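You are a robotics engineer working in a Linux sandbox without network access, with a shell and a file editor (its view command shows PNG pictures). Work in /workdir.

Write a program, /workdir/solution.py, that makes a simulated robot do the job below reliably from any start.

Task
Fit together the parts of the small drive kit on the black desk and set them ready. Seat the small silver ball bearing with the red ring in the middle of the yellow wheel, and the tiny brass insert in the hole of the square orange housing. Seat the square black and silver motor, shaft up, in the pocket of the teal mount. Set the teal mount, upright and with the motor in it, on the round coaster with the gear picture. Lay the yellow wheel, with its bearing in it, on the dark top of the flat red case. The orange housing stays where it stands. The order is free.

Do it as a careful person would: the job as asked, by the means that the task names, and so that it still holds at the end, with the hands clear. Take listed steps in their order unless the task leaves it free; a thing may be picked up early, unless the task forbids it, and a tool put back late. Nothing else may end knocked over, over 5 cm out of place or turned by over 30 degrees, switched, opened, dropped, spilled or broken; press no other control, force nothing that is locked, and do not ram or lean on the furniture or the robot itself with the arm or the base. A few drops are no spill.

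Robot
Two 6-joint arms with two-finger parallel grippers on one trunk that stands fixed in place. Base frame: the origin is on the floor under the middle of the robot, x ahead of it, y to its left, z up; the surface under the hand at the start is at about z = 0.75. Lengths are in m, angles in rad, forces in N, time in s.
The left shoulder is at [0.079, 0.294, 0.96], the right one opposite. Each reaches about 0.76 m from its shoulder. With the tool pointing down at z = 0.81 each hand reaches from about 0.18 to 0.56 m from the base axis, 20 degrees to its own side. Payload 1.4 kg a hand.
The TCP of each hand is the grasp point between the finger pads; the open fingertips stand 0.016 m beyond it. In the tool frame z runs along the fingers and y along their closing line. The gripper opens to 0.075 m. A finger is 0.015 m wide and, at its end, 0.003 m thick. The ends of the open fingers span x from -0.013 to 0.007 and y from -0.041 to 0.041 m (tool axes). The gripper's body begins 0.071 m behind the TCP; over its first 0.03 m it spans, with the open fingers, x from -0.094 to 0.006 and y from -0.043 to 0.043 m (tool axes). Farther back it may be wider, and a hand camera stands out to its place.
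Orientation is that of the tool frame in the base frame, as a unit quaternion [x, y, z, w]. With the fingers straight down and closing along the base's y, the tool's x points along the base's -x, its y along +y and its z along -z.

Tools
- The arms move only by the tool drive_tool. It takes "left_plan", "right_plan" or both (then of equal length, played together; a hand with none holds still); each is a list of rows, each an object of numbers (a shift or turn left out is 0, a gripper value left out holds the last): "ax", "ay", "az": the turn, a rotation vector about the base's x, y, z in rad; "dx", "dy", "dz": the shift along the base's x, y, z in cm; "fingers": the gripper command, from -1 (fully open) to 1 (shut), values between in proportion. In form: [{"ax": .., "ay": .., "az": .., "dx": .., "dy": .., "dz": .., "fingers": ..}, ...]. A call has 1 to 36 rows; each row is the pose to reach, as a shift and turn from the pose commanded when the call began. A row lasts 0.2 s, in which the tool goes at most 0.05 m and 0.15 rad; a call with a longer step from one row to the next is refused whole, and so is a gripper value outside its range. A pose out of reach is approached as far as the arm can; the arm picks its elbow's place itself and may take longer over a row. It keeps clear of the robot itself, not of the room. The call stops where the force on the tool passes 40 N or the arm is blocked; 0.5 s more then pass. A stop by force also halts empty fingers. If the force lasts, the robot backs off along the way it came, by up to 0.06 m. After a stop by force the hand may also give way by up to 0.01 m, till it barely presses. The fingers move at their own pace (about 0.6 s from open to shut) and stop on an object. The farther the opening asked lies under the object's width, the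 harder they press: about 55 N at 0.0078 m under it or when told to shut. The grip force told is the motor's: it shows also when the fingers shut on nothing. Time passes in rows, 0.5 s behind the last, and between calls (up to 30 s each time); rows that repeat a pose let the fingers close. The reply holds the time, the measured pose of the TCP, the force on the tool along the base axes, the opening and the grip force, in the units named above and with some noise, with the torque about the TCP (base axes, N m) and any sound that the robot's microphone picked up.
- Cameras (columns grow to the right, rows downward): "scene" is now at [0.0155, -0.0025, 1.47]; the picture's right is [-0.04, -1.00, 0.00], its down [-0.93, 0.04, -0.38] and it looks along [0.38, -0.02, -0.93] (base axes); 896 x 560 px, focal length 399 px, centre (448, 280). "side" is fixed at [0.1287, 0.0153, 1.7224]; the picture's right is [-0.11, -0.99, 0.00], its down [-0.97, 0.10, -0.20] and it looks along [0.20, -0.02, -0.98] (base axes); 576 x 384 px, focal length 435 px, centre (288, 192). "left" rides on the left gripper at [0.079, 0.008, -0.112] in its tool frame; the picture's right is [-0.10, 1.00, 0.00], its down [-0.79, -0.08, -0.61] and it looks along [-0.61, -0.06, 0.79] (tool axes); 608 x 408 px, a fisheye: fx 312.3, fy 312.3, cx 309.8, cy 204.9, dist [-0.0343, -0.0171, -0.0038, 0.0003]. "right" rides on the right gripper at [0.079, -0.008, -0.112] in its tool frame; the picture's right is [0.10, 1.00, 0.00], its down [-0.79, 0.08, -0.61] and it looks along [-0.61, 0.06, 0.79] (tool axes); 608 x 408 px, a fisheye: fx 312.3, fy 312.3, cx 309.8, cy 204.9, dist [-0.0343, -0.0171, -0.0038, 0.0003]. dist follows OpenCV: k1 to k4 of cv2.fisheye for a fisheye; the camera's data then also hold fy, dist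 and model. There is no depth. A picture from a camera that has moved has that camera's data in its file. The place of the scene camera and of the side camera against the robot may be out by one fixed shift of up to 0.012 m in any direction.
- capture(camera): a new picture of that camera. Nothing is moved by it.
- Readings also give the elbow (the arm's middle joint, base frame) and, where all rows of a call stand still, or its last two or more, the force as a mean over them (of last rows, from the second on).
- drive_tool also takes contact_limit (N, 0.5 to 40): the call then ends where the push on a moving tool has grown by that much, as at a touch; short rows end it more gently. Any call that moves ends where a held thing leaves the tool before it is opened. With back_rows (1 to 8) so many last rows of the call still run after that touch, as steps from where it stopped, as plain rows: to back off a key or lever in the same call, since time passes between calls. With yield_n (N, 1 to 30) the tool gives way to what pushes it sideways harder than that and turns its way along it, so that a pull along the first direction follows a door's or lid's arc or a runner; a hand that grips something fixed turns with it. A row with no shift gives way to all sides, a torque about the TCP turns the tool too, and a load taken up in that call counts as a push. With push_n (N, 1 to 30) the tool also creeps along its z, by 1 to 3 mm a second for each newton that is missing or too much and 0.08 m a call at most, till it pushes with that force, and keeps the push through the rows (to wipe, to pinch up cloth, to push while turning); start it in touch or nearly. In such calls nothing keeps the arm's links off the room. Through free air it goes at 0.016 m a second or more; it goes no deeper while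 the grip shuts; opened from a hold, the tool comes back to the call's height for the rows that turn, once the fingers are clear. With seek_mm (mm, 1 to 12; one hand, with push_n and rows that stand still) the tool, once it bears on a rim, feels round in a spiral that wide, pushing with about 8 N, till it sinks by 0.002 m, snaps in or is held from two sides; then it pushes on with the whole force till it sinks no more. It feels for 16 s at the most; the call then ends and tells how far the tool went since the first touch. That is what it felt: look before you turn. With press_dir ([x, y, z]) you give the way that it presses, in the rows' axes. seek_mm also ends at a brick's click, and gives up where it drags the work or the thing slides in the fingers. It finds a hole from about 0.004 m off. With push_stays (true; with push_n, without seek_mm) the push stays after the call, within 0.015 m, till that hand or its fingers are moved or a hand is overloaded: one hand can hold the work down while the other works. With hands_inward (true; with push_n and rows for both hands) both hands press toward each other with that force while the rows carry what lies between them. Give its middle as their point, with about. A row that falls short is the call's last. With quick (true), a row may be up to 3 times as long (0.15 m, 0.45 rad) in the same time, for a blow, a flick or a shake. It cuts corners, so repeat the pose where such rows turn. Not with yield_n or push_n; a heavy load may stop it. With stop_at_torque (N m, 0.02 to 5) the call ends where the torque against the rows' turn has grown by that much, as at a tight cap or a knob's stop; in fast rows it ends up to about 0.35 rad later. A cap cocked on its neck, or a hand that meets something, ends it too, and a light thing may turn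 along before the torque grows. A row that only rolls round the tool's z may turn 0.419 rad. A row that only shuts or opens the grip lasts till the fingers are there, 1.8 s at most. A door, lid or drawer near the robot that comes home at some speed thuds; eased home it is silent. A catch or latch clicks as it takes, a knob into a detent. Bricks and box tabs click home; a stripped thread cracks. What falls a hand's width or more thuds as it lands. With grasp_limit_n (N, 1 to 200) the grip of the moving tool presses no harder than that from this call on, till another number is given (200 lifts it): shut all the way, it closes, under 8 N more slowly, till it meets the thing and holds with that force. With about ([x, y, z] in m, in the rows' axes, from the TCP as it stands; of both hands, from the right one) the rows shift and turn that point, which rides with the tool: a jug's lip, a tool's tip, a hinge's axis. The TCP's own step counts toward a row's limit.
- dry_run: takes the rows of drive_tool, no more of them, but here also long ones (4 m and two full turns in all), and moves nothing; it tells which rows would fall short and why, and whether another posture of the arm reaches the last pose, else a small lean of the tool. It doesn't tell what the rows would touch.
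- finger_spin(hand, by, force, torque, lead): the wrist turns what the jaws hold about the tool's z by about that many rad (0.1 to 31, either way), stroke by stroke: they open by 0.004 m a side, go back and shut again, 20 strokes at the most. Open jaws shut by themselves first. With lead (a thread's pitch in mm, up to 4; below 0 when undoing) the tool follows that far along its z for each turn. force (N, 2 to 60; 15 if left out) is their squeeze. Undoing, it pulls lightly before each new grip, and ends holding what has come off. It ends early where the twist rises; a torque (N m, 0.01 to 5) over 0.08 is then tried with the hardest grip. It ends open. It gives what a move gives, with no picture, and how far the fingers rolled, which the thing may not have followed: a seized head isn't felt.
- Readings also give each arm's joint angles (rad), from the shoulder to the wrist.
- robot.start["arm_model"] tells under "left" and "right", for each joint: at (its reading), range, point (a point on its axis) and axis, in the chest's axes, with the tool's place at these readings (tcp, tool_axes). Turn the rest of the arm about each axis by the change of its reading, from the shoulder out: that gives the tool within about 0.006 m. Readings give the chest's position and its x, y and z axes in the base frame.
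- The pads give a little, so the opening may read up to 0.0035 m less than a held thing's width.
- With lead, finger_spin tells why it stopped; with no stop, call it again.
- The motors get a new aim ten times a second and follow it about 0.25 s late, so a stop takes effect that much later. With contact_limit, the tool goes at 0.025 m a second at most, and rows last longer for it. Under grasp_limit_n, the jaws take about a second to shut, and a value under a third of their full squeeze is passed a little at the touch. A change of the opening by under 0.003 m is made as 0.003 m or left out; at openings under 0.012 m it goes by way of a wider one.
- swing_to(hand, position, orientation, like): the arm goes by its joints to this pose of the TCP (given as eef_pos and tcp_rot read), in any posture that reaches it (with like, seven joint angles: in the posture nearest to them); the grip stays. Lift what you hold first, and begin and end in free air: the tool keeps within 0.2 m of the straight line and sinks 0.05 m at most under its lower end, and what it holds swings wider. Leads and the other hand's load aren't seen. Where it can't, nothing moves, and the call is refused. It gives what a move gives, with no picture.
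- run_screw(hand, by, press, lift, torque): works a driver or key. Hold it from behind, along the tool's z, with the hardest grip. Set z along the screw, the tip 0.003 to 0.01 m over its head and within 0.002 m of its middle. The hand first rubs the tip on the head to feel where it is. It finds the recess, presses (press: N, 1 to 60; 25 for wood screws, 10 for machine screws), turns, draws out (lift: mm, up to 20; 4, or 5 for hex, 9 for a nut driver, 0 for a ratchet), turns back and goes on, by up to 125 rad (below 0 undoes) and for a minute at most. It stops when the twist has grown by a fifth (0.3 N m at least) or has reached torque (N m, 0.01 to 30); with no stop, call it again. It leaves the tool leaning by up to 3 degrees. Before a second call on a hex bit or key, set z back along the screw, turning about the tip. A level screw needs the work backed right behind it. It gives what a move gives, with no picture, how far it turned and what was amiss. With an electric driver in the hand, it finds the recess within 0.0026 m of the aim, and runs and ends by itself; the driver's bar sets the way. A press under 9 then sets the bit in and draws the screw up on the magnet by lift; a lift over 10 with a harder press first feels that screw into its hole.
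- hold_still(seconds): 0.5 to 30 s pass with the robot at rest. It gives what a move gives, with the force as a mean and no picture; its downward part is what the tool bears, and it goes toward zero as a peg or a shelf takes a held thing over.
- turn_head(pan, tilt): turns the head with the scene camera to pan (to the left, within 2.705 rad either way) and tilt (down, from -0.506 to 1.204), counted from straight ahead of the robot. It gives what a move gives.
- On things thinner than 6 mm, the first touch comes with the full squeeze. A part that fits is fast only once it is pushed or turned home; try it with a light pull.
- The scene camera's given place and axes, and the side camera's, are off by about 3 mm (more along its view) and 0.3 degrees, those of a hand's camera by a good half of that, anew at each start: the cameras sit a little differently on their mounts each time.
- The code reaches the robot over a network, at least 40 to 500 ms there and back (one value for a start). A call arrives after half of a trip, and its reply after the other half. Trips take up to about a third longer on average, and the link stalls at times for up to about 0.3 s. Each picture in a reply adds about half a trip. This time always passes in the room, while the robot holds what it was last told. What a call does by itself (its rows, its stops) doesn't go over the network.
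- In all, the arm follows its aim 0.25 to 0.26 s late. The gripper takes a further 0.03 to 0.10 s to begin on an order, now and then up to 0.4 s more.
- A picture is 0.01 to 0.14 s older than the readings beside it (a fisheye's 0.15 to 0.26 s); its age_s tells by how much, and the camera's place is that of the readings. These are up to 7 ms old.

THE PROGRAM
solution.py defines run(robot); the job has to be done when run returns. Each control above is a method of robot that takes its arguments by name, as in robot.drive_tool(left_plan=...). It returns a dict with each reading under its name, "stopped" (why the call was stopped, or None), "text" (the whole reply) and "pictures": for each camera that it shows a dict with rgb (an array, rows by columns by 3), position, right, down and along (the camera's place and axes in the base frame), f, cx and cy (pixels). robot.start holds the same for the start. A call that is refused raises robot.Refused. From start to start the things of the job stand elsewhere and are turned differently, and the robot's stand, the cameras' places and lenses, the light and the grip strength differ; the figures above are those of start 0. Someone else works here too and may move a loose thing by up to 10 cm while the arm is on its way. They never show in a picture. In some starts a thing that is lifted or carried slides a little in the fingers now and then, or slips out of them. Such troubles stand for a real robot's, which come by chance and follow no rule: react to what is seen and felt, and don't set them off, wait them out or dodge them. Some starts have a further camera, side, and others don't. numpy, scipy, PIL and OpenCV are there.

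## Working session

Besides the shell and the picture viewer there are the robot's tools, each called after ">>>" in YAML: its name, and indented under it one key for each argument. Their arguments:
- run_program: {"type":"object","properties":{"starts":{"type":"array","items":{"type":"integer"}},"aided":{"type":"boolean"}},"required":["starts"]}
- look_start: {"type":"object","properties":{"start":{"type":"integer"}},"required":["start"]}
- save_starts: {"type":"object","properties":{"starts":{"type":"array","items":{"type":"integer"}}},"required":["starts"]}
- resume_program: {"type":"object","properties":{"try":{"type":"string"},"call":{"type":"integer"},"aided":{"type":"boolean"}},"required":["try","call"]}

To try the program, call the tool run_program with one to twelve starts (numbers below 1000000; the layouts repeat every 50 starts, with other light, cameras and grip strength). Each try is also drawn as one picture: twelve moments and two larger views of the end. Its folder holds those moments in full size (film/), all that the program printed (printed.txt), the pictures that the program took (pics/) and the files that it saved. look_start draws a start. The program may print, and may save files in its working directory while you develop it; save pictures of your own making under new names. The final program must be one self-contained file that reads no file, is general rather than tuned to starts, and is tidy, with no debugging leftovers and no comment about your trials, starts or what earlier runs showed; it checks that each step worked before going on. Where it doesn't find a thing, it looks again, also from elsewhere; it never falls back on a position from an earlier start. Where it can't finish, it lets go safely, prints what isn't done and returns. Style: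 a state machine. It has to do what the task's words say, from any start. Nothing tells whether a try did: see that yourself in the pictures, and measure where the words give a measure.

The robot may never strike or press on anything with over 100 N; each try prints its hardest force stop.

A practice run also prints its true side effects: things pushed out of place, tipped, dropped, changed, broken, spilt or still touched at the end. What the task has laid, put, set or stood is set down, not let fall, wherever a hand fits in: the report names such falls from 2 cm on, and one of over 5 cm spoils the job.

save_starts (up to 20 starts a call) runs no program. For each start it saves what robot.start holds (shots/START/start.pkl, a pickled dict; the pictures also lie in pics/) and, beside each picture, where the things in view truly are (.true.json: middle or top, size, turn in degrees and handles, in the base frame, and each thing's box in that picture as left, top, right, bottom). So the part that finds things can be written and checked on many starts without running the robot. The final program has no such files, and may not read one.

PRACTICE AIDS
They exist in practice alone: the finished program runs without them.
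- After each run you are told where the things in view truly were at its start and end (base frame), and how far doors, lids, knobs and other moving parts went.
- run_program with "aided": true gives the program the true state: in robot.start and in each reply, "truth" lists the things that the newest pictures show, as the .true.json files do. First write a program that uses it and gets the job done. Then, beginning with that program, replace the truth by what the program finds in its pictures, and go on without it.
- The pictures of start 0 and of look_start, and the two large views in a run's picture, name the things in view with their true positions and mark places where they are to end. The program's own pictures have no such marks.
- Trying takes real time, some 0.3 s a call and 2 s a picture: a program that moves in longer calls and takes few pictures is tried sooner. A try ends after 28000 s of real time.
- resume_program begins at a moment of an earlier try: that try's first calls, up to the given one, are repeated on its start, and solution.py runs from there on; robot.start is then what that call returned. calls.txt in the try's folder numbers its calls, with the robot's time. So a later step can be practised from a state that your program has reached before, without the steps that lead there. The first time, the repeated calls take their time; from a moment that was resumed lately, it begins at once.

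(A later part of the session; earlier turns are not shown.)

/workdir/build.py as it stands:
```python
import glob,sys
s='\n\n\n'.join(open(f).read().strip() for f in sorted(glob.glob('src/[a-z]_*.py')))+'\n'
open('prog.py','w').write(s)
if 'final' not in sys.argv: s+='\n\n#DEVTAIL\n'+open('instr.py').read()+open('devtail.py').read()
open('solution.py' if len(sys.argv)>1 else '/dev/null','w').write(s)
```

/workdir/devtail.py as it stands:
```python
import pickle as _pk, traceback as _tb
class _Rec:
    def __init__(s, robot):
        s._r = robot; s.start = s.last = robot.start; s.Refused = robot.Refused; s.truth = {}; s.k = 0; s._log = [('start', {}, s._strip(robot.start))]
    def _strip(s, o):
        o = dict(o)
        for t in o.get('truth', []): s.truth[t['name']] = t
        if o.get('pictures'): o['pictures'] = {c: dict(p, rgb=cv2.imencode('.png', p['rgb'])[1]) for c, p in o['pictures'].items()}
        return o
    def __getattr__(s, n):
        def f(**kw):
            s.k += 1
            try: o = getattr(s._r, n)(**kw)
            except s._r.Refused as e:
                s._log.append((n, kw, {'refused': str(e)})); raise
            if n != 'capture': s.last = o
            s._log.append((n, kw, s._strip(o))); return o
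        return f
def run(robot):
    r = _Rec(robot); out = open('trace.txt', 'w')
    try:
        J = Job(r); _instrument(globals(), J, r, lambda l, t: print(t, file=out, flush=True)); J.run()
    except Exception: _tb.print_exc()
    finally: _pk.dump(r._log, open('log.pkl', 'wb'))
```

```bash
cd /workdir && cat src/d_arm.py src/e_world.py
```

```text
# ------------------------------------------------------------------------------ the arms

class Stopped(Exception):
    """A move ended early."""


class Arm:
    """Kinematics and motion of one arm. Joint values are those that the motors read."""

    JOINTS = [0, 1, 3, 4, 5, 6]
    STIFFNESS = np.array([80, 80, 80, 15, 10, 10.0])
    FRICTION = np.array([3, 11, 5.5, 4, 4.5, 5]) * 1e-3
    STRAIGHT_ELBOW = 0.6

    def __init__(self, robot, side):
        self.robot, self.side = robot, side
        model, chest = robot.start["arm_model"][side], np.array(robot.start["chest position"])
        self.q = self.rest = np.array(model["at"])[self.JOINTS]
        self.low, self.high = np.array(model["range"])[self.JOINTS].T + [[0.01], [-0.01]]
        self.low[2] = max(self.low[2], self.STRAIGHT_ELBOW)
        self.pivots = np.array(model["point"])[self.JOINTS] + chest
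        self.axes = unit(np.array(model["axis"])[self.JOINTS])
        self.twists = [np.block([[skew(axis), np.cross(pivot, axis)[:, None]], [np.zeros((1, 4))]])
                       for axis, pivot in zip(self.axes, self.pivots)]
        self.home = frame(Rotation.from_matrix(np.array(model["tool_axes"]).T).as_matrix(), model["tcp"] + chest)
        self.aim = self.home
        self.load = 0.0
        self.opening = robot.start[side + "_gripper_width"]
        told = View(side, robot.start["pictures"][side]).told
        self.mount = frame(self.home[:3, :3].T @ told[:3, :3], CAMERA_PLACES[side])
        self.camera_bias = (told - self.home @ self.mount)[:3, 3]
        self.finger_shift = np.zeros(3)
        self.finger_views = []

    def forward(self, q):
        """Tool poses, Jacobians and joint places for one or many postures."""
        pose = np.broadcast_to(np.eye(4), q.shape[:-1] + (4, 4))
        pivots, axes = [], []
        for k, twist in enumerate(self.twists):
            pivots.append(pose[..., :3, :3] @ self.pivots[k] + pose[..., :3, 3])
            axes.append(pose[..., :3, :3] @ self.axes[k])
            angle = (q[..., k] - self.rest[k])[..., None, None]
            pose = pose @ (np.eye(4) + np.sin(angle) * twist + (1 - np.cos(angle)) * (twist @ twist))
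        pose, pivots, axes = pose @ self.home, np.stack(pivots, -2), np.stack(axes, -2)
        jacobian = np.concatenate([np.cross(axes, pose[..., None, :3, 3] - pivots), axes], -1)
        return pose, np.swapaxes(jacobian, -1, -2), pivots

    def inverse(self, goals, offset=0.0, start=None):
        """The joint values whose sum with offset comes nearest to the goals, and the misses."""
        q = np.broadcast_to(self.rest if start is None else start, goals.shape[:-2] + (6,))
        weight = np.array([1, 1, 1, 0.15, 0.15, 0.15])
        for _ in range(40):
            pose, jacobian, _ = self.forward(q + offset)
            error = np.concatenate([(goals - pose)[..., :3, 3], turn_between(pose, goals)], -1) * weight
            miss = np.linalg.norm(error, axis=-1)
            rates, damping = np.swapaxes(jacobian, -1, -2) * weight, (1e-6 + 0.05 * miss ** 2)[..., None, None]
            for _ in range(2):
                normal = rates @ np.swapaxes(rates, -1, -2) + damping * np.eye(6)
                step = np.linalg.solve(normal, rates @ error[..., None])[..., 0]
                rates = rates * np.where(step < 0, q > self.low, q < self.high)[..., None]
            longest = np.abs(step).max(-1, keepdims=True)
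            if longest.max() < 1e-6:
                break
            q = np.clip(q + step * 0.4 / np.maximum(longest, 0.4), self.low, self.high)
        return q, miss

    def read(self, reply):
        """Takes the joint values from a reply, sharpened by the finer reading of the TCP."""
        q = np.array(reply[self.side + "_joint angles"])[self.JOINTS]
        pose, jacobian, _ = self.forward(q)
        self.q = q + np.linalg.pinv(jacobian[:3]) @ (reply[self.side + "_eef_pos"] - pose[:3, 3])
        self.opening = reply[self.side + "_gripper_width"]

    def at_rest(self, view):
        """Whether the hand's camera took its picture where the last reading puts it."""
        pose = shifted(view.told, -self.camera_bias) @ np.linalg.inv(self.mount)
        return np.linalg.norm((pose - self.forward(self.q)[0])[:3, 3]) < 1.3 * MM

    def sag(self, q, force):
        """How far the joints give under a downward force at the fingertips."""
        pose, jacobian, _ = self.forward(q)
        rise = jacobian[2] + np.cross(jacobian[3:].T, pose[:3, :3] @ TIP)[:, 2]
        return -force * rise / self.STIFFNESS

    def send(self, aims, opening=None):
        """Drives through commanded poses, in as many rows as the limits of a row need."""
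        poses = [self.aim]
        for aim in aims:
            length = max(np.linalg.norm((aim - poses[-1])[:3, 3]) / 0.045,
                         np.linalg.norm(turn_between(poses[-1], aim)) / 0.13)
            poses.extend(between(poses[-1], aim, max(1, math.ceil(length))))
        grip = {} if opening is None else {"fingers": float(np.clip(1 - 2 * opening / OPEN, -1, 1))}
        for first in range(1, len(poses), 36):
            rows = [dict(zip(("dx", "dy", "dz", "ax", "ay", "az"),
                             np.r_[100 * (pose - self.aim)[:3, 3], turn_between(self.aim, pose)].tolist()), **grip)
                    for pose in poses[first:first + 36]]
            reply = self.robot.drive_tool(**{self.side + "_plan": rows})
            self.read(reply)
            if reply["stopped"]:
                self.aim = self.forward(self.q)[0]
                raise Stopped(reply["stopped"])
            self.aim = poses[first + len(rows) - 1]

    def follow(self, path, opening=None):
        """Moves through postures in free air, each joint commanded ahead by its friction and sag."""
        lead = self.inverse(self.aim, start=self.q)[0] - self.q + self.sag(self.q, self.load)
        lead, last, commands = np.clip(lead, -self.FRICTION, self.FRICTION), self.q, []
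        for q in path:
            moving = np.abs(q - last) > 1.5e-3
            lead, last = np.where(moving, np.sign(q - last) * self.FRICTION, lead), np.where(moving, q, last)
            commands.append(q + lead - self.sag(q, self.load))
        self.send(self.forward(np.clip(commands + commands[-1:], self.low, self.high))[0], opening)
        believed = self.inverse(self.aim, start=self.q)[0] + 0.4 * (self.q - path[-1])
        self.aim = self.forward(believed)[0]

    def nudge(self, shift):
        """Shifts the command without turning it, which the joints follow most finely."""
        count = 2 + int(np.linalg.norm(shift) / (4 * MM))
        goal = shifted(self.aim, shift)
        self.send([*between(self.aim, goal, count), goal])

    def grip(self, opening):
        """Moves the fingers. The joints are commanded to where they stand, since under strain they creep."""
        self.send([self.forward(self.q - self.sag(self.q, self.load))[0]] * 2, opening)

    def find_fingers(self, view):
        """Measures where the wide open fingers truly are against the camera, from their outline."""
        if len(self.finger_views) >= 6 or self.opening < OPEN - 5 * MM:
            return
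        self.finger_views.append((view.contrast(), both_fingers(FINGER_OUTLINE, self.opening)))
        to_camera, shift = np.linalg.inv(self.mount), np.zeros(3)
        for pitch, count in ((1 * MM, 8), (0.4 * MM, 3), (0.1 * MM, 4)):
            steps = np.arange(-count, count + 1) * pitch
            trials = shift + np.stack(np.meshgrid(steps, steps, steps), -1).reshape(-1, 3)
            score = sum(view.sample(contrast, view.image(mapped(to_camera, outline + trials[:, None]))).sum(1)
                        for contrast, outline in self.finger_views)
            shift = trials[score.argmax()]
        self.finger_shift = shift


# ------------------------------------------------------------------- what is where (filter)

LOST = "lost"
Level = namedtuple("Level", "centre reach")


class World:
    """A Kalman filter over the poses of the things and the errors of the hands and cameras.

    A thing's pose is kept in the frame of its parent: the room (None), a hand or another
    thing; the parent of a thing that has to be searched for is LOST. Jacobians give the twist
    (velocity at the origin, turn) for a change of the state.
    """

    DRIFT = np.array([2.5 * MM] * 3 + [0.005] * 3)
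    BACKLASH = np.array([1.2, 0.6, 0.6, 1.0, 1.0, 2.0]) * 1e-3
    FIXED_CAMERA = [7 * MM] * 3 + [0.006] * 3
    HAND = [0.035] * 6 + [5 * MM] * 3 + list(DRIFT)

    def __init__(self, arms):
        self.arms = arms
        spreads = {"scene": self.FIXED_CAMERA, "side": self.FIXED_CAMERA, "left": self.HAND, "right": self.HAND,
                   **{name: [0.0] * 6 for name in SHAPES}}
        ends = np.cumsum([len(spread) for spread in spreads.values()])
        self.slots = {name: np.arange(end - len(spreads[name]), end) for name, end in zip(spreads, ends)}
        self.state = np.zeros(ends[-1])
        self.covariance = np.diag(np.concatenate(list(spreads.values())) ** 2)
        self.local, self.parent = {}, dict.fromkeys(SHAPES, LOST)
        self.last_look = {side: arm.home for side, arm in arms.items()}

    # Poses.

    @staticmethod
    def lever(axes, place):
        return np.block([[axes, skew(place) @ axes], [np.zeros((3, 3)), axes]])

    def hand(self, side, q):
        """The true tool poses for joint readings."""
        error = self.state[self.slots[side]]
        pose = self.arms[side].forward(q + error[:6])[0]
        return frame(turn(error[12:]) @ pose[..., :3, :3], pose[..., :3, 3] + pose[..., :3, :3] @ error[6:9] + error[9:12])

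    def joints(self, side, poses, start=None):
        """The joint readings for true tool poses, and by how much they miss them."""
        error = self.state[self.slots[side]]
        axes = turn(-error[12:]) @ poses[..., :3, :3]
        return self.arms[side].inverse(frame(axes, poses[..., :3, 3] - axes @ error[6:9] - error[9:12]), error[:6], start)

    def locate(self, name):
        """The pose of a thing or hand in the base frame, and its Jacobian."""
        jacobian = np.zeros((6, len(self.state)))
        if name is None:
            return np.eye(4), jacobian
        slot = self.slots[name]
        if name in SIDES:
            q = self.arms[name].q
            pose, rates = self.hand(name, q), self.arms[name].forward(q + self.state[slot[:6]])[1]
            jacobian[:, slot] = self.lever(np.eye(3), pose[:3, 3]) @ np.c_[rates, np.pad(pose[:3, :3], ((0, 3), (0, 0))), np.eye(6)]
            return pose, jacobian
        base, jacobian = self.locate(self.parent[name])
        pose = base @ self.corrected(self.local[name], slot)
        jacobian[:, slot] = self.lever(base[:3, :3], pose[:3, 3])
        return pose, jacobian

    def corrected(self, pose, slot):
        return frame(turn(self.state[slot[3:]]) @ pose[:3, :3], pose[:3, 3] + self.state[slot[:3]])

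    def pose(self, name):
        return self.locate(name)[0]

    def relative(self, name, to):
        return np.linalg.inv(self.pose(to)) @ self.pose(name)

    def aim_camera(self, view):
        """Gives the view its true pose and what the robot hides in it; returns the Jacobian."""
        if view.camera in SIDES:
            pose, jacobian = self.locate(view.camera)
            view.pose = pose @ self.arms[view.camera].mount
            view.blocks = self.fingers(view.camera, pose, self.arms[view.camera].opening)
            return jacobian
        slot, jacobian = self.slots[view.camera], np.zeros((6, len(self.state)))
        view.pose = self.corrected(view.told, slot)
        view.blocks = view.blocks or [block for side in SIDES for block in self.limbs(side)]
        jacobian[:, slot] = self.lever(np.eye(3), view.eye)
        return jacobian

    def fingers(self, side, pose, opening):
        """The solids of the fingers and the palm of a hand at this pose."""
        shifts = self.arms[side].finger_shift + np.outer((0.5, -0.5, 0), (0, opening, 0))
        return [(solid, shifted(pose, pose[:3, :3] @ shift)) for solid, shift in zip(FINGER_SOLIDS + [PALM_SOLID], shifts)]

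    def limbs(self, side):
        pivots = self.arms[side].forward(self.arms[side].q)[2]
        links = [Solid((pivots[ends, None] + 0.04 * CUBE).reshape(-1, 3)) for ends in ([1, 2], [2, 3], [3, 4, 5])]
        hand = self.pose(side)
        return [(link, np.eye(4)) for link in links] + [(HAND_SOLID, hand)] + self.fingers(side, hand, self.arms[side].opening)

    def family(self, name):
        """The thing or hand with all that rides on it."""
        return [name] + [member for child, parent in self.parent.items() if parent == name for member in self.family(child)]

    def known(self):
        return [name for root in (None, *SIDES) for name in self.family(root)[1:]]

    def solids(self, but=()):
        poses = {name: self.pose(name) for name in self.known() if name not in but}
        return [(solid, pose) for name, pose in poses.items() for solid in SHAPES[name].solids]

    # Changes.

    def put(self, name, local, spread, parent=None):
        """Starts a thing afresh at a pose in its parent's frame."""
        slot = self.slots[name]
        self.local[name], self.parent[name] = local, parent
        self.state[slot] = self.covariance[slot] = self.covariance[:, slot] = 0
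        self.loosen(name, spread)

    def loosen(self, name, spread):
        slot = self.slots[name]
        self.covariance[slot, slot] += np.square(spread)

    def attach(self, name, parent):
        """Lets a thing ride on another parent from now on."""
        (pose, jacobian), (base, base_jacobian) = self.locate(name), self.locate(parent)
        slot, change = self.slots[name], np.eye(len(self.state))
        change[slot] = np.linalg.solve(self.lever(base[:3, :3], pose[:3, 3]), jacobian - base_jacobian)
        self.covariance = change @ self.covariance @ change.T
        self.local[name], self.parent[name], self.state[slot] = np.linalg.inv(base) @ pose, parent, 0

    def slide_along_sight(self, name, side, rise):
        """Corrects a held thing's height by touch, so that it stays where the hand's camera sees it."""
        local, up = self.relative(name, side), self.pose(side)[2, :3]
        sight = mapped(local, SHAPES[name].top * UP)[0] - self.arms[side].mount[:3, 3]
        self.local[name] = shifted(self.local[name], sight * rise / (sight @ up))

    def drift(self, side):
        """A hand's error wanders as it moves from one picture to the next."""
        pose, rates, _ = self.arms[side].forward(self.arms[side].q)
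        way = np.linalg.norm((pose - self.last_look[side])[:3, 3]) + 0.1 * np.linalg.norm(turn_between(self.last_look[side], pose))
        slot, kept = self.slots[side][9:], math.exp(-way / 0.8)
        self.state[slot] *= kept
        self.covariance[slot] *= kept
        self.covariance[:, slot] *= kept
        self.covariance[np.ix_(slot, slot)] += np.diag(self.DRIFT ** 2 * (1 - kept ** 2)) + rates * self.BACKLASH ** 2 @ rates.T
        self.last_look[side] = pose

    def posterior(self, prior, information, pull):
        """The state and covariance after measurements that were linearised at the present state."""
        covariance = np.linalg.solve(np.eye(len(prior)) + self.covariance @ information, self.covariance)
        return prior + covariance @ (pull + information @ (self.state - prior)), (covariance + covariance.T) / 2

    # Matching models to a picture.

    def obstacles(self, name, place):
        """The solids that may hide a thing whose foot is at this place."""
        return [(solid, pose) for solid, pose in self.solids(self.family(name))
                if mapped(pose, solid.corners)[:, 2].max() > place[2] + 4 * MM]

    def setting(self, name, pose):
        """What may hide a thing at this pose, its riders included, and the conditions that its edges go by."""
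        at_host = HOSTS.get(name) in self.known() and np.hypot(*(pose - self.pose(HOSTS[name]))[:2, 3]) < 14 * MM
        riders = [(solid, pose @ self.corrected(self.local[rider], self.slots[rider]))
                  for rider in SHAPES if self.parent[rider] == name for solid in SHAPES[rider].solids]
        return self.obstacles(name, pose[:3, 3]) + riders, ["at" if at_host else "apart"] + ["empty"] * (not riders)

    def outline(self, view, name):
        pose = self.pose(name)
        return view.outline(SHAPES[name], pose, *self.setting(name, pose))

    def match(self, view, name, pose, reach, yaws):
        """Slides and turns a thing's outline; gives the score, the shift in pixels and the turn."""
        shape, best = SHAPES[name], (0.0, np.zeros(2), 0.0)
        size = shape.radius * view.scale(pose[:3, 3])
        blur, setting = 0.9 if reach < 6 or size < 30 else 1.8, self.setting(name, pose)
        for yaw in yaws:
            outline = view.outline(shape, pose @ upright(np.zeros(3), yaw), *setting)
            if len(outline.index) >= 10 and outline.share > 0.3:
                score, shift = view.slide(shape, outline, reach, blur)
                best = max(best, (score, shift, yaw), key=lambda found: found[0])
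        return best

    def allow_sliding(self, view, name):
        """Loosens a held thing in the fingers, the more the farther its picture has shifted."""
        self.aim_camera(view)
        pose = self.pose(name)
        score, shift, _ = self.match(view, name, pose, 14, [0.0])
        way = 0.1 * MM + 2 * (score > 0.55) * max(0, np.abs(shift).max() - 1) / view.scale(pose[:3, 3])
        self.loosen(name, (way, 0, way, 0, min(0.08, SHAPES[name].radius * (0.5 + way / MM)), 0))

    def match_all(self, view, covariance):
        """Each thing's best match near where it is expected, as weighted measurements."""
        camera, found = self.aim_camera(view), {}
        for name in self.known():
            pose, jacobian = self.locate(name)
            middle = pose[:3, 3] + pose[:3, 2] * SHAPES[name].top
            rows = np.vstack([view.jacobian(middle[None])[0] @ np.c_[np.eye(3), -skew(middle)],
                              np.r_[0, 0, 0, pose[:3, 2]]]) @ (jacobian - camera)
            spread = np.sqrt(np.diag(rows @ covariance @ rows.T))
            count = min(3, int(2.5 * spread[2] / 0.07)) if SHAPES[name].period else 0
            score, shift, yaw = self.match(view, name, pose, 3.5 * spread[:2].max() + 3, 0.07 * np.arange(-count, count + 1))
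            if score > 0.45:
                weight = np.array([1 / 1.2, 1 / 1.2, 1 / 0.04 if count else 0])
                found[name] = (rows * weight[:, None], np.r_[shift, yaw] * weight)
        return found

    def agreeing(self, found, prior):
        """Drops matches until the rest agree with each other and with the filter."""
        def misfit(names):
            if not names:
                return 0.0
            rows, offsets = (np.concatenate(column) for column in zip(*(found[name] for name in names)))
            offsets = offsets + rows @ (self.state - prior)
            return offsets @ np.linalg.solve(rows @ self.covariance @ rows.T + np.eye(len(rows)), offsets)

        names = list(found)
        while names:
            fewer = min(([name for name in names if name != out] for out in names), key=misfit)
            if misfit(names) - misfit(fewer) < 18:
                break
            names = fewer
        return names

    def measure(self, view, name, camera, reach):
        """What a thing's edges tell the filter, and the share of them that lie where expected."""
        shape, outline = SHAPES[name], self.outline(view, name)
        if len(outline.index) < 8:
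            return 0.0, 0.0, 0.0
        offset, strength = view.edges(shape, outline, reach)
        slope = np.einsum("ni,nij->nj", outline.normals, view.jacobian(outline.points))
        groups = shape.group[outline.index, None] == np.arange(len(shape.edges))
        swell = groups * np.hypot(0.15, 0.1 * MM * np.linalg.norm(slope, axis=1, keepdims=True))
        rows = np.c_[slope, np.cross(outline.points, slope), swell, 0.15 * outline.normals, offset]
        weight = strength ** 2 / (strength ** 2 + 25) / 0.5 ** 2 / (1 + (offset / (0.35 * reach)) ** 2)
        sums = rows.T * weight @ rows
        bias = sums[6:-1]
        sums = sums - bias.T @ np.linalg.solve(bias[:, 6:-1] + np.eye(len(bias)), bias)
        jacobian = self.locate(name)[1] - camera
        return (jacobian.T @ sums[:6, :6] @ jacobian, jacobian.T @ sums[:6, -1],
                np.mean((strength > 0) & (np.abs(offset) < 1)))

    def observe(self, view):
        """Updates the filter from a picture. Tells for each thing in plain view if it was there."""
        if view.camera in SIDES:
            self.drift(view.camera)
        prior, covariance = self.state.copy(), self.covariance
        for _ in range(2):
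            found = self.match_all(view, covariance)
            seen = self.agreeing(found, prior)
            rows = [found[name] for name in seen]
            self.state, covariance = self.posterior(prior, sum((a.T @ a for a, _ in rows), 0 * covariance),
                                                    sum((a.T @ b for a, b in rows), 0 * prior))
        for reach in (3.5, 2.5, 2, 2):
            camera = self.aim_camera(view)
            fits = {name: self.measure(view, name, camera, reach) for name in seen}
            if reach == 2:
                seen = [name for name in seen if fits[name][2] > 0.4]
            self.state, covariance = self.posterior(prior, sum((fits[name][0] for name in seen), 0 * covariance),
                                                    sum((fits[name][1] for name in seen), 0 * prior))
        self.covariance = covariance
        self.aim_camera(view)
        seen = [name for name in seen
                if self.parent[name] != HOSTS.get(name, LOST) or SHAPES[name].fills(view, self.pose(name))]
        return {name: name in seen for name in self.known() if name in seen or (
            self.outline(view, name).share > 0.6 and unit(view.eye - self.pose(name)[:3, 3])[2] > STEEP)}

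    def levels(self, name, near):
        """Where else than on the desk a thing may stand: at its goal, or on a wider thing near a place."""
        levels = []
        for other in set(self.family(None)[1:]) - set(self.family(name)):
            shape, place, step = SHAPES[other], self.pose(other)[:3, 3], GOALS.get((name, other))
            close = near is not None and np.hypot(*(place - near)[:2]) < shape.radius + 25 * MM
            if (step and step.seat == step.mouth) or (close and shape.radius > SHAPES[name].radius):
                levels.append(Level(place + shape.top * UP, 0.9 * shape.radius))
            if step and step.seat < step.mouth and close:
                levels.append(Level(place + step.seat * UP, 0))
        return levels

    def search(self, view, name, level, wrong=()):
        """The best score and pose for a thing that stands on a level."""
        shape, best = SHAPES[name], (0.0, None)
        yaws = np.arange(0, shape.period, 0.2) if shape.period else [0.0]
        blobs = view.blobs(shape, *level, self.obstacles(name, level.centre)) if level.reach else [(level.centre, 1)]
        blobs = [(place, merit) for place, merit in blobs if all(np.linalg.norm(place - other) > 15 * MM for other in wrong)]
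        for place, merit in blobs[:shape.CANDIDATES]:
            pose = upright(place)
            for slack, trials in ((0.5 * shape.radius, yaws), (0, (-0.07, 0, 0.07) if shape.period else yaws)):
                score, shift, yaw = self.match(view, name, pose, 3 + slack * view.scale(place), trials)
                rates = view.jacobian(pose[None, :3, 3] + UP * shape.top)[0, :, :2]
                pose = shifted(pose, np.r_[np.linalg.solve(rates, shift), 0]) @ upright(np.zeros(3), yaw)
            best = max(best, (score * merit * shape.likeness(view, pose), pose), key=lambda found: found[0])
        return best
```

```bash
cd /workdir && cat src/f_plan.py
```

```text
# ------------------------------------------------------------------------------ planning

Plan = namedtuple("Plan", "cost side tilt heading")
Way = namedtuple("Way", "cost yaw corners")


def approach_opening(part):
    return min(OPEN, GRIPS[part].width + 20 * MM)


def release_opening(part):
    return GRIPS[part].width + 12 * MM


def keyed(step):
    """Whether the part goes into its host at quarter turns only."""
    return step.seat < step.mouth and SHAPES[step.part].period > 0


class Planner:
    """Chooses hands, tilts, headings and ways that are in reach and clear of everything.

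    A hold is the pose of the tool in the frame of the part that it grips. Ground holds the places
    where things have stood on the desk. Tall things may stand behind the kit, so above HEADROOM
    the hand stays in front of back, but for a narrow bay round a thing that lies farther off.
    """

    TILTS = np.radians([0, 8, 15, 20, 25, 30, 34, 38, -10, -20])
    HEADINGS = np.radians(np.arange(-180, 180, 15))
    QUARTERS = np.arange(4) * math.pi / 2
    PLATE_FRONT, PLATE_TOP = 0.16, 0.93
    HEADROOM = DESK + 0.08
    ABOVE = 14 * MM

    def __init__(self, world):
        self.world = world
        self.back = math.inf
        self.ground = []

    def grasp(self, side, foot, heading, tilt, tips):
        """Tool poses that grip an upright part with the lowest fingertip corner tips over its foot."""
        axes, corner = tool_axes(heading, tilt), np.clip(tilt / 0.3, -1, 1) * (TIP_HALF - 1.5 * MM)
        tip = foot + UP * (tips + (TIP_HALF - abs(corner)) * abs(math.sin(tilt)))
        return frame(axes, tip - axes @ (TIP + self.world.arms[side].finger_shift + [corner, 0, 0]))

    def target(self, step):
        return shifted(self.world.pose(step.host), step.spot)

    def release_height(self, side, step, hold):
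        """The height of the part's foot in its host when it is seated or the fingertips are down."""
        tips = mapped(hold, TIP + self.world.arms[side].finger_shift)[0, 2] - TIP_HALF * abs(hold[2, 0])
        return max(step.seat, step.mouth - tips)

    def clearance(self, side, q, poses, opening, but, load=None):
        """The least gap between the hand with its load and the things, the desk and the robot."""
        arm = self.world.arms[side]
        points = mapped(poses, both_fingers(FINGER_SKIN, opening) + arm.finger_shift)
        if load is not None:
            points = np.concatenate([points, load], 1)
        balls = np.concatenate([mapped(poses, HAND_BALLS[:, :3]), arm.forward(q)[2][:, 3:5]], 1)
        radii = np.r_[HAND_BALLS[:, 3], 0.05, 0.04]
        x, y, z = np.moveaxis(balls, -1, 0)
        back = self.back
        for name in self.world.known():
            place = self.world.pose(name)[:3, 3]
            back = np.maximum(back, place[0] + 35 * MM - np.maximum(0, np.abs(y - place[1]) - 60 * MM))
        room = np.minimum.reduce([z - DESK, np.maximum(x - self.PLATE_FRONT, z - self.PLATE_TOP),
                                  np.maximum(back - x, self.HEADROOM - z)])
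        gap = (room - radii).min(1)
        points, radii = np.concatenate([points, balls], 1), np.r_[np.zeros(points.shape[1]), radii]
        for solid, pose in self.world.solids(but):
            gap = np.minimum(gap, (solid.distance(pose, points) - radii).min(1))
        return gap

    def costs(self, side, poses, opening, but, load=None):
        """How awkward each pose is; inf where it is out of reach or in collision."""
        arm = self.world.arms[side]
        q, miss = self.world.joints(side, poses)
        margin = np.minimum(q - arm.low, arm.high - q).min(1)
        gap = self.clearance(side, q, poses, opening, but, load)
        cost = (10 * np.maximum(0, 0.15 - margin) + 100 * np.maximum(0, 12 * MM - gap)
                + 0.05 * q[:, 5] ** 2 + 2 * np.maximum(0, 1 - q[:, 2]) ** 2)
        return np.where((miss < 0.5 * MM) & (margin > 0.02) & (gap > 1.5 * MM), cost, np.inf)

    def placings(self, side, step, hold):
        """The costs and the part's yaws of the ways to put it in place with this hold, best first."""
        target, but, costs = self.target(step), self.world.family(step.part) + [step.host], []
        yaws = yaw_of(target) + self.QUARTERS if keyed(step) else self.HEADINGS
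        for height in (self.release_height(side, step, hold), step.mouth + self.ABOVE):
            poses = upright(target[:3, 3] + UP * height, yaws)
            costs.append(self.costs(side, poses @ hold, release_opening(step.part), but, mapped(poses, SHAPES[step.part].base)))
        return sorted(zip(np.maximum(*costs), yaws))

    def route(self, side, part, hold, start, goal):
        """A low, clear way for the held part between two tool poses, as a list of corners, or None."""
        load, but = mapped(np.linalg.inv(hold), SHAPES[part].base), self.world.family(part)
        across = unit(np.cross(UP, (goal - start)[:3, 3]))
        first, last = self.world.joints(side, np.array([start, goal]))[0]
        swing = self.world.arms[side].forward(first)[1][5] @ (last - first)
        swing += wrapped(yaw_of(goal) - yaw_of(start) - swing)
        for rise in np.array([0, 8, 16, 30, 45, 65]) * MM:
            end = shifted(goal, rise * UP)
            begin = shifted(start, (end - start)[2, 3] * UP)
            for aside in (0, 0.05, -0.05, 0.1, -0.1):
                middle = frame(turn(swing / 2 * UP) @ begin[:3, :3], (begin + end)[:3, 3] / 2 + aside * across)
                poses = np.vstack([between(begin, middle, 14), between(middle, end, 14)])
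                q, miss = self.world.joints(side, poses)
                gap = self.clearance(side, q, poses, GRIPS[part].width, but, mapped(poses, load))
                if miss.max() < 0.5 * MM and gap.min() > 9 * MM:
                    return [begin, middle, end]
        return None

    def way(self, side, step, hold, start, budget=math.inf):
        """The best way to take the part from the tool pose start to its place, if it costs less than budget."""
        for cost, yaw in self.placings(side, step, hold)[:3]:
            goal = upright(self.target(step)[:3, 3] + UP * (step.mouth + self.ABOVE), yaw) @ hold
            corners = cost < budget and self.route(side, step.part, hold, start, goal)
            if corners:
                return Way(cost, yaw, corners)
        return None

    def plan(self, step):
        """The least awkward way to pick the part for a step, or None."""
        part, square = self.world.pose(step.part), SHAPES[step.part].period > 0
        headings = yaw_of(part) + self.QUARTERS if square else self.HEADINGS
        best = Plan(math.inf, None, None, None)
        for tilt in self.TILTS:
            for side in SIDES:
                if abs(tilt) >= best.cost:
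                    continue
                poses = self.grasp(side, part[:3, 3], headings, tilt, GRIPS[step.part].tips)
                costs = abs(tilt) + np.maximum(*(self.costs(side, shifted(poses, rise * UP), approach_opening(step.part), ())
                                                 for rise in (0, 35 * MM)))
                for k in np.argsort(costs)[:1 + square]:
                    hold, budget = np.linalg.inv(part) @ poses[k], best.cost - costs[k] if costs[k] < best.cost else 0
                    way = budget and self.way(side, step, hold, poses[k], budget)
                    if way:
                        best = Plan(costs[k] + way.cost, side, tilt, headings[k])
        return best if best.side else None

    def viewpoint(self, side, place):
        """The cost and the pose from which the hand's camera best sees a place, and from a new side."""
        arm, hand = self.world.arms[side], self.world.pose(side)
        steps, eye = np.arange(-0.12, 0.13, 0.03), arm.mount[:3, 3]
        poses = np.array([frame(tool_axes(heading, tilt), (place[0] + x, place[1] + y, DESK + HOVER + TIP[2]))
                          for heading in (-1.2, -0.6, 0, 0.6, 1.2) for tilt in (0, 0.35) for x in steps for y in steps])
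        local = mapped(np.linalg.inv(poses), place[None])[:, 0]
        clear = unit(local - eye) @ arm.mount[:3, 2] > 0.85
        for solid, pose in self.world.fingers(side, np.eye(4), OPEN):
            clear &= np.isinf(solid.entry(pose, eye, local, 12 * MM))
        poses = poses[clear]
        sights = (poses @ arm.mount)[:, :3, 3] - place
        novelty = np.arccos(np.minimum(unit(sights) @ unit(mapped(hand, eye)[0] - place), 1))
        costs = (self.costs(side, poses, OPEN, ()) + 4 * np.linalg.norm(sights, axis=1) + 4 * np.maximum(0, 0.45 - novelty)
                 + 3 * np.maximum(0, 0.85 - unit(sights)[:, 2]) + 0.2 * np.linalg.norm(turn_between(hand, poses), axis=1))
        return costs.min(), poses[costs.argmin()]

    def to_desk(self, part, near):
        """Steps that take the part to roomy spots on the desk, the nearest first."""
        spots = np.array([(x, y, DESK) for x in np.arange(0.2, 0.7, 0.01) for y in np.arange(-0.35, 0.35, 0.01)])
        ground = np.array(self.ground + [near]) * (1 - UP) + DESK * UP
        desk = Solid((ground[:, None] + 6 * MM * CUBE).reshape(-1, 3))
        spots = spots[desk.distance(np.eye(4), spots) < 0]
        solids = self.world.solids(self.world.family(part))
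        room = np.min([solid.distance(pose, spots + 4 * MM * UP) for solid, pose in solids], 0)
        merit = 4 * np.minimum(room, SHAPES[part].radius + 35 * MM) - np.linalg.norm(spots - near, axis=1)
        for _ in range(3):
            spot = spots[merit.argmax()]
            merit[np.linalg.norm(spots - spot, axis=1) < 40 * MM] -= 1
            yield Step(part, None, 0.0, 0.0, 3 * MM, tuple(spot))
```

```bash
cd /workdir && cat src/g_job.py
```

```text
# ------------------------------------------------------------------------------- the job

class Job:
    """The state machine. Each state is a method that returns the next state."""

    PARK = {"left": (0.25, 0.42, 0.98), "right": (0.25, -0.42, 0.98)}
    WORK = Level(np.array([0.41, 0.0, DESK]), 0.33)
    MIDDLE = np.array([0.38, 0.0, DESK])
    HEAD_TILT = 1.05
    TRIES, GRASPS, LOWERINGS, STOPS = 10, 4, 12, 15

    def __init__(self, robot):
        self.robot = robot
        self.arms = {side: Arm(robot, side) for side in SIDES}
        self.world = World(self.arms)
        self.planner = Planner(self.world)
        self.checked, self.doubted, self.parked, self.shifted = set(), set(), set(), set()
        self.wrong = {name: [] for name in SHAPES}
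        self.tries = dict.fromkeys(GRIPS, 0)
        self.step = self.plan = self.arm = self.view = self.yaw = self.origin = None
        self.grasps, self.lowerings, self.inspections, self.stops = 0, 0, 0, []
        self.bias = np.zeros(3)

    def run(self):
        state = self.begin
        while state:
            try:
                state = state()
            except (Stopped, self.robot.Refused) as stop:
                self.stops.append(str(stop))
                state = self.recover if len(self.stops) < 2 * self.STOPS else self.report

    # Knowing.

    def undone(self):
        return [step for step in STEPS if step.part not in self.checked or self.world.parent[step.part] != step.host]

    def due(self):
        """The steps whose turn has come."""
        known, undone = self.world.known(), self.undone()
        return [step for step in undone if step.part in known and step.host in known
                and self.tries[step.part] < self.TRIES and all(other.host != step.part for other in undone)]

    def missing(self):
        return [name for name in SHAPES if self.world.parent[name] == LOST]

    def held(self):
        return self.step is not None and self.world.parent[self.step.part] in SIDES

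    def gripping(self):
        return -4.5 * MM < self.arm.opening - GRIPS[self.step.part].width < 2 * MM

    def hand(self):
        return self.world.pose(self.arm.side)

    def hold(self):
        return self.world.relative(self.arm.side, self.step.part)

    def in_target(self):
        """The part's foot against the middle of the place that it goes to."""
        return (self.world.pose(self.step.part) - self.planner.target(self.step))[:3, 3]

    def in_place(self):
        offset = self.in_target()
        return abs(offset[2] - self.step.seat) < 1 * MM + self.step.play and np.hypot(*offset[:2]) < 1 * MM + 3 * self.step.play

    # Seeing.

    def capture(self, camera):
        """A picture that was taken at rest."""
        for _ in range(3):
            view = View(camera, self.robot.capture(camera=camera)["pictures"][camera])
            if camera not in SIDES or self.arms[camera].at_rest(view):
                break
            self.arms[camera].read(self.robot.hold_still(seconds=0.5))
        return view

    def look(self, camera=None, view=None):
        """Takes in a picture; tells for each thing in plain view whether it is where it was."""
        camera, world = camera or self.arm.side, self.world
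        self.view = view or self.capture(camera)
        if camera in SIDES and self.held():
            world.allow_sliding(self.view, self.step.part)
        elif camera in SIDES:
            self.arms[camera].find_fingers(self.view)
        for name in world.known():
            if world.parent[name] not in SIDES:
                world.loosen(name, (0.1 * MM, 0.1 * MM, 0, 0, 0, 0.002))
        sight = world.observe(self.view)
        if camera in SIDES:
            self.doubted = {name for name in SHAPES if not sight.get(name, name not in self.doubted)}
        return sight

    def shows(self, sight, name):
        """Whether a thing, or what rides on it, was seen in its place."""
        return any(sight.get(member) for member in self.world.family(name))

    def find(self, name, near=None):
        """Searches the last picture for a thing, all over the desk or near a place."""
        desk = self.WORK if near is None else Level(np.r_[near[:2], DESK], 0.13)
        finds = [self.world.search(self.view, name, level, self.wrong[name]) for level in [desk] + self.world.levels(name, near)]
        scores = [score - 0.05 * (k > 0) for k, (score, _) in enumerate(finds)]
        if max(scores) > (0.52 if self.view.camera in SIDES else 0.45):
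            self.checked -= set(self.world.family(name))
            self.doubted.add(name)
            self.world.put(name, finds[np.argmax(scores)][1], (4 * MM, 4 * MM, 0, 0, 0, 0.08))
            return True
        return False

    def rule_out(self, name, place):
        """Gives a thing up as lost, and searches for it at that place no more."""
        self.world.parent[name] = LOST
        self.wrong[name].append(place)

    def scan(self, camera):
        """Takes a picture and searches it for whatever is missing or no longer in its place."""
        sight, world = self.look(camera), self.world
        found = False
        for name in SHAPES:
            if world.parent[name] == LOST:
                found |= not self.held() and self.find(name)
            elif sight.get(name) is False and world.parent[name] not in (*SIDES, HOSTS.get(name, LOST)):
                if self.find(name, world.pose(name)[:3, 3]):
                    found = True
                elif len(self.parked) == len(SIDES) and not self.shows(sight, name):
                    world.parent[name] = LOST
                    found |= self.find(name)
        if found:
            world.observe(self.view)

    def viewpoints(self):
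        """Brings one camera after another to bear on the desk."""
        if "side" in self.robot.start["pictures"]:
            yield "side"
        for pan, tilt in ((0.4, 1.1), (-0.4, 1.1), (0.0, self.HEAD_TILT)):
            self.robot.turn_head(pan=pan, tilt=tilt)
            yield "scene"
        for side, sign in zip(SIDES, (1, -1)):
            for x, y, tilt in ((0.3, 0.2, 0), (0.43, 0.2, 0.2), (0.43, 0.04, 0.2), (0.3, 0.04, 0)):
                self.travel(self.arms[side], frame(tool_axes(0, tilt), (x, sign * y, DESK + 0.13)), OPEN)
                yield side
            self.park()

    # Moving.

    def travel(self, arm, goal, opening=None):
        """A free move above all the things, straight in the joints."""
        target = self.world.joints(arm.side, goal)[0]
        count = 3 + math.ceil(np.abs(target - arm.q).max() / 0.09)
        share = (1 - np.cos(np.arange(1, count + 1) / count * math.pi)) / 2
        self.arm = arm
        self.parked.discard(arm.side)
        arm.follow(arm.q + share[:, None] * (target - arm.q), opening)

    def glide(self, *corners, pace=15 * MM):
        """A move along straight lines that starts and ends gently."""
        corners = [self.hand(), *corners]
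        lengths = [np.linalg.norm((b - a)[:3, 3]) + 0.15 * np.linalg.norm(turn_between(a, b)) for a, b in zip(corners, corners[1:])]
        poses = np.vstack([between(a, b, 1 + int(length / (0.5 * MM))) for a, b, length in zip(corners, corners[1:], lengths)])
        count = 2 + math.ceil(sum(lengths) / pace)
        share = (1 - np.cos(np.arange(1, count + 1) / count * math.pi)) / 2
        self.arm.follow(self.world.joints(self.arm.side, poses[np.rint(share * (len(poses) - 1)).astype(int)], self.arm.q)[0])

    def error(self, goal):
        """The way from the fingertips, or the held part's foot, to their place at a goal."""
        point = np.linalg.inv(self.hold())[:3, 3] if self.held() else TIP
        return mapped(goal, point)[0] - mapped(self.hand(), point)[0]

    def steer(self, goal, play, slack):
        """Comes to a goal to within play sideways and slack in height; soft joints may need some tries."""
        goal = self.world.hand(self.arm.side, self.world.joints(self.arm.side, goal, self.arm.q)[0])
        bias = np.zeros(3)
        for attempt in range(6):
            error = self.error(goal)
            beside = np.hypot(*error[:2]) > play or np.linalg.norm(turn_between(self.hand(), goal)) > 0.04
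            if not beside and abs(error[2]) < slack:
                return
            if attempt and not beside and -6 * MM < error[2] < 0:
                self.arm.nudge(error[2] * UP)
            else:
                self.glide(shifted(goal, bias))
                bias += 0.4 * np.clip(self.error(goal), -4 * MM, 4 * MM)

    def touch_down(self, floor, depth):
        """Lowers the held part till it bears lightly on a floor of that height, or sinks depth below it."""
        stalled = 0.0
        for _ in range(16):
            start = self.in_target()
            height = start[2] - floor
            if height < -depth or stalled > (4 * MM if height < 2 * MM else 14 * MM):
                return
            sink = np.clip(height + 2.5 * MM, 2.5 * MM, 6 * MM)
            self.arm.nudge(-sink * UP)
            gone = start - self.in_target()
            stalled = stalled + sink - gone[2] + np.hypot(*gone[:2]) if gone[2] < 0.4 * sink else 0.0

    def rise(self):
        """Goes straight up until the fingertips are above all the things."""
        hand = self.hand()
        lack = DESK + HOVER - mapped(hand, TIP)[0, 2]
        if lack > 4 * MM:
            self.glide(shifted(hand, lack * UP))

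    def park(self):
        for side in SIDES:
            if side not in self.parked:
                self.arm = self.arms[side]
                self.rise()
                self.travel(self.arm, frame(tool_axes(0, 0), self.PARK[side]), OPEN)
                self.parked.add(side)

    def visit(self, place):
        """Takes a hand's camera to a new view of a place."""
        self.rise()
        views = {side: self.planner.viewpoint(side, place) for side in SIDES}
        side = min(SIDES, key=lambda side: views[side][0] + 0.5 * (side in self.parked))
        if views[side][0] < math.inf:
            if side != self.arm.side:
                self.park()
            self.travel(self.arms[side], views[side][1], OPEN)

    def over_part(self, height):
        """The tool pose that grips the part, raised by height."""
        part, heading = self.world.pose(self.step.part), self.plan.heading
        if SHAPES[self.step.part].period:
            heading += wrapped(yaw_of(part) - heading, math.pi / 2)
        return self.planner.grasp(self.arm.side, part[:3, 3] + height * UP, heading, self.plan.tilt, GRIPS[self.step.part].tips)

    def over_host(self, height):
        """The tool pose that holds the part upright with its foot that high in the host."""
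        target, yaw = self.planner.target(self.step), self.yaw
        if keyed(self.step):
            yaw += wrapped(yaw_of(target) - yaw, math.pi / 2)
        return upright(target[:3, 3] + height * UP + self.bias, yaw) @ self.hold()

    # States.

    def begin(self):
        """Finds the things, and learns from the first pictures where the hands truly are."""
        self.robot.turn_head(pan=0.0, tilt=self.HEAD_TILT)
        self.park()
        self.scan("scene")
        for side, arm in self.arms.items():
            posture, arm.q = arm.q, arm.rest
            self.look(side, View(side, self.robot.start["pictures"][side]))
            arm.q = posture
        return self.look_around if self.missing() else self.choose

    def survey(self):
        """With the hands out of the way, finds whatever is new or has been moved."""
        self.park()
        self.scan("scene")
        return self.look_around if self.missing() else self.choose

    def look_around(self):
        """Searches from other viewpoints; at last it doubts the places that it has ruled out."""
        for camera in self.viewpoints():
            self.scan(camera)
            if not self.missing():
                break
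        self.park()
        self.robot.turn_head(pan=0.0, tilt=self.HEAD_TILT)
        ruled_out = [name for name in self.missing() if self.wrong[name]]
        for name in ruled_out:
            self.wrong[name].clear()
        return self.survey if ruled_out else self.choose

    def choose(self):
        """Takes the first step whose turn has come and that a hand can do."""
        world, planner = self.world, self.planner
        if not self.due() or len(self.stops) > self.STOPS:
            return self.report
        places = {name: world.pose(name)[:3, 3] for name in world.known() if world.parent[name] is None}
        planner.ground += [place for name, place in places.items() if name not in self.doubted]
        if planner.back == math.inf:
            planner.back = max((place[0] for name, place in places.items() if name not in GRIPS), default=0.45) + 0.045
        for self.step in self.due():
            placed = self.in_place()
            self.plan = None if placed else planner.plan(self.step)
            if placed or self.plan:
                self.tries[self.step.part] += 1
                return self.check if placed else self.approach
        return self.inspect if self.doubted & set(places) else self.make_way

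    def inspect(self):
        """No step can be done as things seem to stand: looks closely at one that is in doubt."""
        name = next(name for name in self.world.known() if name in self.doubted and self.world.parent[name] is None)
        place = self.world.pose(name)[:3, 3]
        self.visit(place + SHAPES[name].top * UP)
        if self.look().get(name) is False and self.inspections < self.TRIES:
            self.rule_out(name, place)
        self.inspections += 1
        self.doubted.discard(name)
        return self.survey if self.inspections < 2 * self.TRIES else self.make_way

    def make_way(self):
        """Takes a part or host that no hand can serve where it stands to a better spot."""
        for name in (name for step in self.due() for name in step[:2] if name in GRIPS and name not in self.shifted):
            for self.step in self.planner.to_desk(name, self.MIDDLE):
                self.plan = self.planner.plan(self.step)
                if self.plan:
                    self.shifted.add(name)
                    return self.approach
        return self.report

    def approach(self):
        """Comes down to just over the part, picture by picture."""
        if self.plan.side != self.arm.side:
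            self.park()
        self.arm, part = self.arms[self.plan.side], self.step.part
        self.travel(self.arm, self.over_part(HOVER - GRIPS[part].tips), OPEN)
        if not self.shows(self.look(), part):
            return self.seek
        self.arm.grip(approach_opening(part))
        top = SHAPES[part].top - GRIPS[part].tips
        for height, play in ((top + 30 * MM, 4 * MM), (top + 7 * MM, 2 * MM)):
            self.steer(self.over_part(height), play, 3 * MM)
            if not self.shows(self.look(), part):
                return self.seek
        self.grasps = 0
        return self.close_in

    def close_in(self):
        """Brings the open fingers to both sides of the part."""
        leeway = GRIPS[self.step.part].leeway
        for _ in range(4):
            self.steer(self.over_part(0), 1.5 * MM, 0.6 * leeway)
            self.look()
            error = self.error(self.over_part(0))
            if np.hypot(*error[:2]) < 2 * MM and abs(error[2]) < 0.8 * leeway:
                break
        return self.grasp

    def seek(self):
        """The part is not where it should be: lets go, and searches round there from two sides."""
        part, world = self.step.part, self.world
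        place = world.pose(part)[:3, 3]
        world.parent[part], self.arm.load = LOST, 0.0
        self.arm.grip(max(self.arm.opening, approach_opening(part)))
        self.rise()
        self.arm.grip(OPEN)
        for again in (False, True):
            if again:
                self.visit(np.r_[place[:2], DESK])
            self.look()
            if self.find(part, place) and self.shows(world.observe(self.view), part):
                return self.survey
            world.parent[part] = LOST
        self.rule_out(part, place)
        return self.survey

    def grasp(self):
        """Shuts the fingers, which centre the part; takes it anew if they have come too high or low on it."""
        part, arm, world = self.step.part, self.arm, self.world
        self.origin, parent = world.pose(part)[:3, 3], world.parent[part]
        arm.grip(0)
        if not self.gripping():
            if self.tries[part] > 2:
                self.wrong[part].append(self.origin)
            return self.seek
        askew = abs(self.error(self.over_part(0))[2]) > GRIPS[part].leeway
        world.attach(part, arm.side)
        world.local[part][1, 3] = arm.finger_shift[1]
        self.grasps += 1
        if askew and self.grasps < self.GRASPS:
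            arm.grip(approach_opening(part))
            world.attach(part, parent)
            world.loosen(part, (1 * MM, 1 * MM, 0, 0, 0, 0.03))
            return self.close_in
        world.loosen(part, (0.5 * MM, 1 * MM, 0.2 * MM, 0.02, 0.01, 0.03))
        self.checked -= set(world.family(part))
        self.lowerings, self.bias = 0, np.zeros(3)
        self.look()
        arm.load = sum(GRIPS[name].weight for name in world.family(part))
        self.glide(shifted(self.hand(), 14 * MM * UP), pace=6 * MM)
        return self.carry

    def carry(self):
        """Takes the part on a low way to just over its place."""
        self.look()
        self.scan("scene")
        way = self.planner.way(self.arm.side, self.step, self.hold(), self.hand())
        if not way:
            return self.put_down
        self.yaw = way.yaw
        self.steer(way.corners[0], 6 * MM, 4 * MM)
        self.glide(*way.corners[1:])
        return self.align

    def align(self):
        """Comes down to just over the mouth, picture by picture."""
        step = self.step
        for gap in (5, 4, 4, 4):
            if not self.look().get(step.host, step.host is None):
                return self.seek_host
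            offset = self.in_target()
            aside = np.hypot(*offset[:2])
            if aside < 1 * MM + step.play and offset[2] < step.mouth + 7 * MM:
                break
            self.glide(self.over_host(step.mouth + gap * MM + min(aside, 8 * MM) / 2))
        return self.lower

    def seek_host(self):
        """The host is not where it was seen: searches for it with the part in hand."""
        host, place = self.step.host, self.world.pose(self.step.host)[:3, 3]
        self.lowerings += 1
        if not (self.find(host, place) and self.world.observe(self.view).get(host)):
            self.scan("scene")
        if self.lowerings < self.LOWERINGS and np.linalg.norm(self.world.pose(host)[:3, 3] - place) > 1 * MM:
            return self.carry
        if self.tries[self.step.part] > 1:
            self.rule_out(host, place)
        return self.put_down

    def lower(self):
        """Lets the part into the mouth; if it lands on the rim, learns from that and lifts it again."""
        step = self.step
        self.glide(self.over_host(step.mouth + 1.5 * MM), self.over_host(max(step.seat, step.mouth - 1.5 * MM)), pace=3 * MM)
        if step.seat == step.mouth:
            return self.release
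        self.touch_down(step.mouth, 2.5 * MM)
        self.world.loosen(step.host, (0.5 * MM, 0.5 * MM, 0, 0, 0, 0.01))
        self.look()
        offset = self.in_target()
        if step.mouth - offset[2] > (1.2 * MM if np.hypot(*offset[:2]) < 0.8 * step.play else 1.8 * MM):
            return self.release
        self.bias -= 0.3 * np.clip(offset, -2 * MM, 2 * MM) * (1 - UP)
        self.world.slide_along_sight(step.part, self.arm.side, step.mouth - offset[2])
        self.lowerings += 1
        self.glide(shifted(self.hand(), 10 * MM * UP))
        return self.align if self.lowerings < self.LOWERINGS else self.put_down

    def put_down(self):
        """Turns to a spot on the desk, when the part can't be put in place as it is held."""
        part = self.step.part
        self.lowerings += 1
        for self.step in self.planner.to_desk(part, self.origin):
            if self.lowerings < 2 * self.LOWERINGS and self.planner.way(self.arm.side, self.step, self.hold(), self.hand()):
                return self.carry
        self.step = self.step._replace(spot=(*self.world.pose(part)[:2, 3], DESK))
        self.yaw = yaw_of(self.world.pose(part))
        return self.align

    def release(self):
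        """Sets the part right down, lets go and draws the fingers up."""
        step, arm = self.step, self.arm
        self.touch_down(self.planner.release_height(arm.side, step, self.hold()), 4 * MM)
        arm.load = 0.0
        arm.grip(release_opening(step.part))
        self.world.attach(step.part, step.host)
        self.glide(shifted(self.hand(), 20 * MM * UP), pace=8 * MM)
        return self.check

    def check(self):
        """Sees from two sides whether the part is home, and whether its rider still is."""
        step, world = self.step, self.world
        local = world.relative(step.part, step.host)
        world.put(step.part, upright((*local[:2, 3], step.spot[2] + step.seat), yaw_of(local)),
                  (1.5 * MM, 1.5 * MM, 3 * MM, 0.04, 0.04, 0.05), step.host)
        if step.host and world.parent[step.host] is None:
            world.loosen(step.host, (2 * MM, 2 * MM, 0, 0, 0, 0.04))
        riders = world.family(step.part)[1:]
        for rider in riders:
            world.loosen(rider, (0.7 * MM, 0.7 * MM, 0, 0, 0, 0.02))
        seen = 0
        for attempt in range(3):
            if attempt or self.arm.side in self.parked:
                self.visit(world.pose(step.part)[:3, 3] + SHAPES[step.part].top * UP)
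            sight = self.look()
            self.checked.update(rider for rider in riders if sight.get(rider))
            seen += self.shows(sight, step.part)
            if seen == 2:
                break
        if not seen:
            return self.seek
        if self.in_place():
            self.checked.add(step.part)
        return self.survey

    def recover(self):
        """After a move that ended early: sees if the part is still held, and draws back."""
        if self.held() and ("left the tool" in self.stops[-1] or not self.gripping()):
            return self.seek
        self.glide(shifted(self.hand(), 20 * MM * UP))
        if not self.held():
            return self.survey
        return self.put_down if len(self.stops) > self.STOPS else self.carry

    def report(self):
        """Lets go, if it still holds something, clears the desk of the hands and tells how the job stands."""
        with contextlib.suppress(Stopped, self.robot.Refused):
            if self.held():
                self.arm.grip(release_opening(self.step.part))
            self.park()
        undone = self.undone()
        for step in undone:
            print(f"Not done: the {step.part} is not {'in' if step.seat < step.mouth else 'on'} the {step.host}.")
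        if not undone:
            print("The kit is fitted together and set ready.")
        return None


def run(robot):
    Job(robot).run()
```

```bash
cd /workdir && export OMP_NUM_THREADS=1 OPENBLAS_NUM_THREADS=1 && python build.py dev && cp -r src src_023
```

```text
(no output)
```

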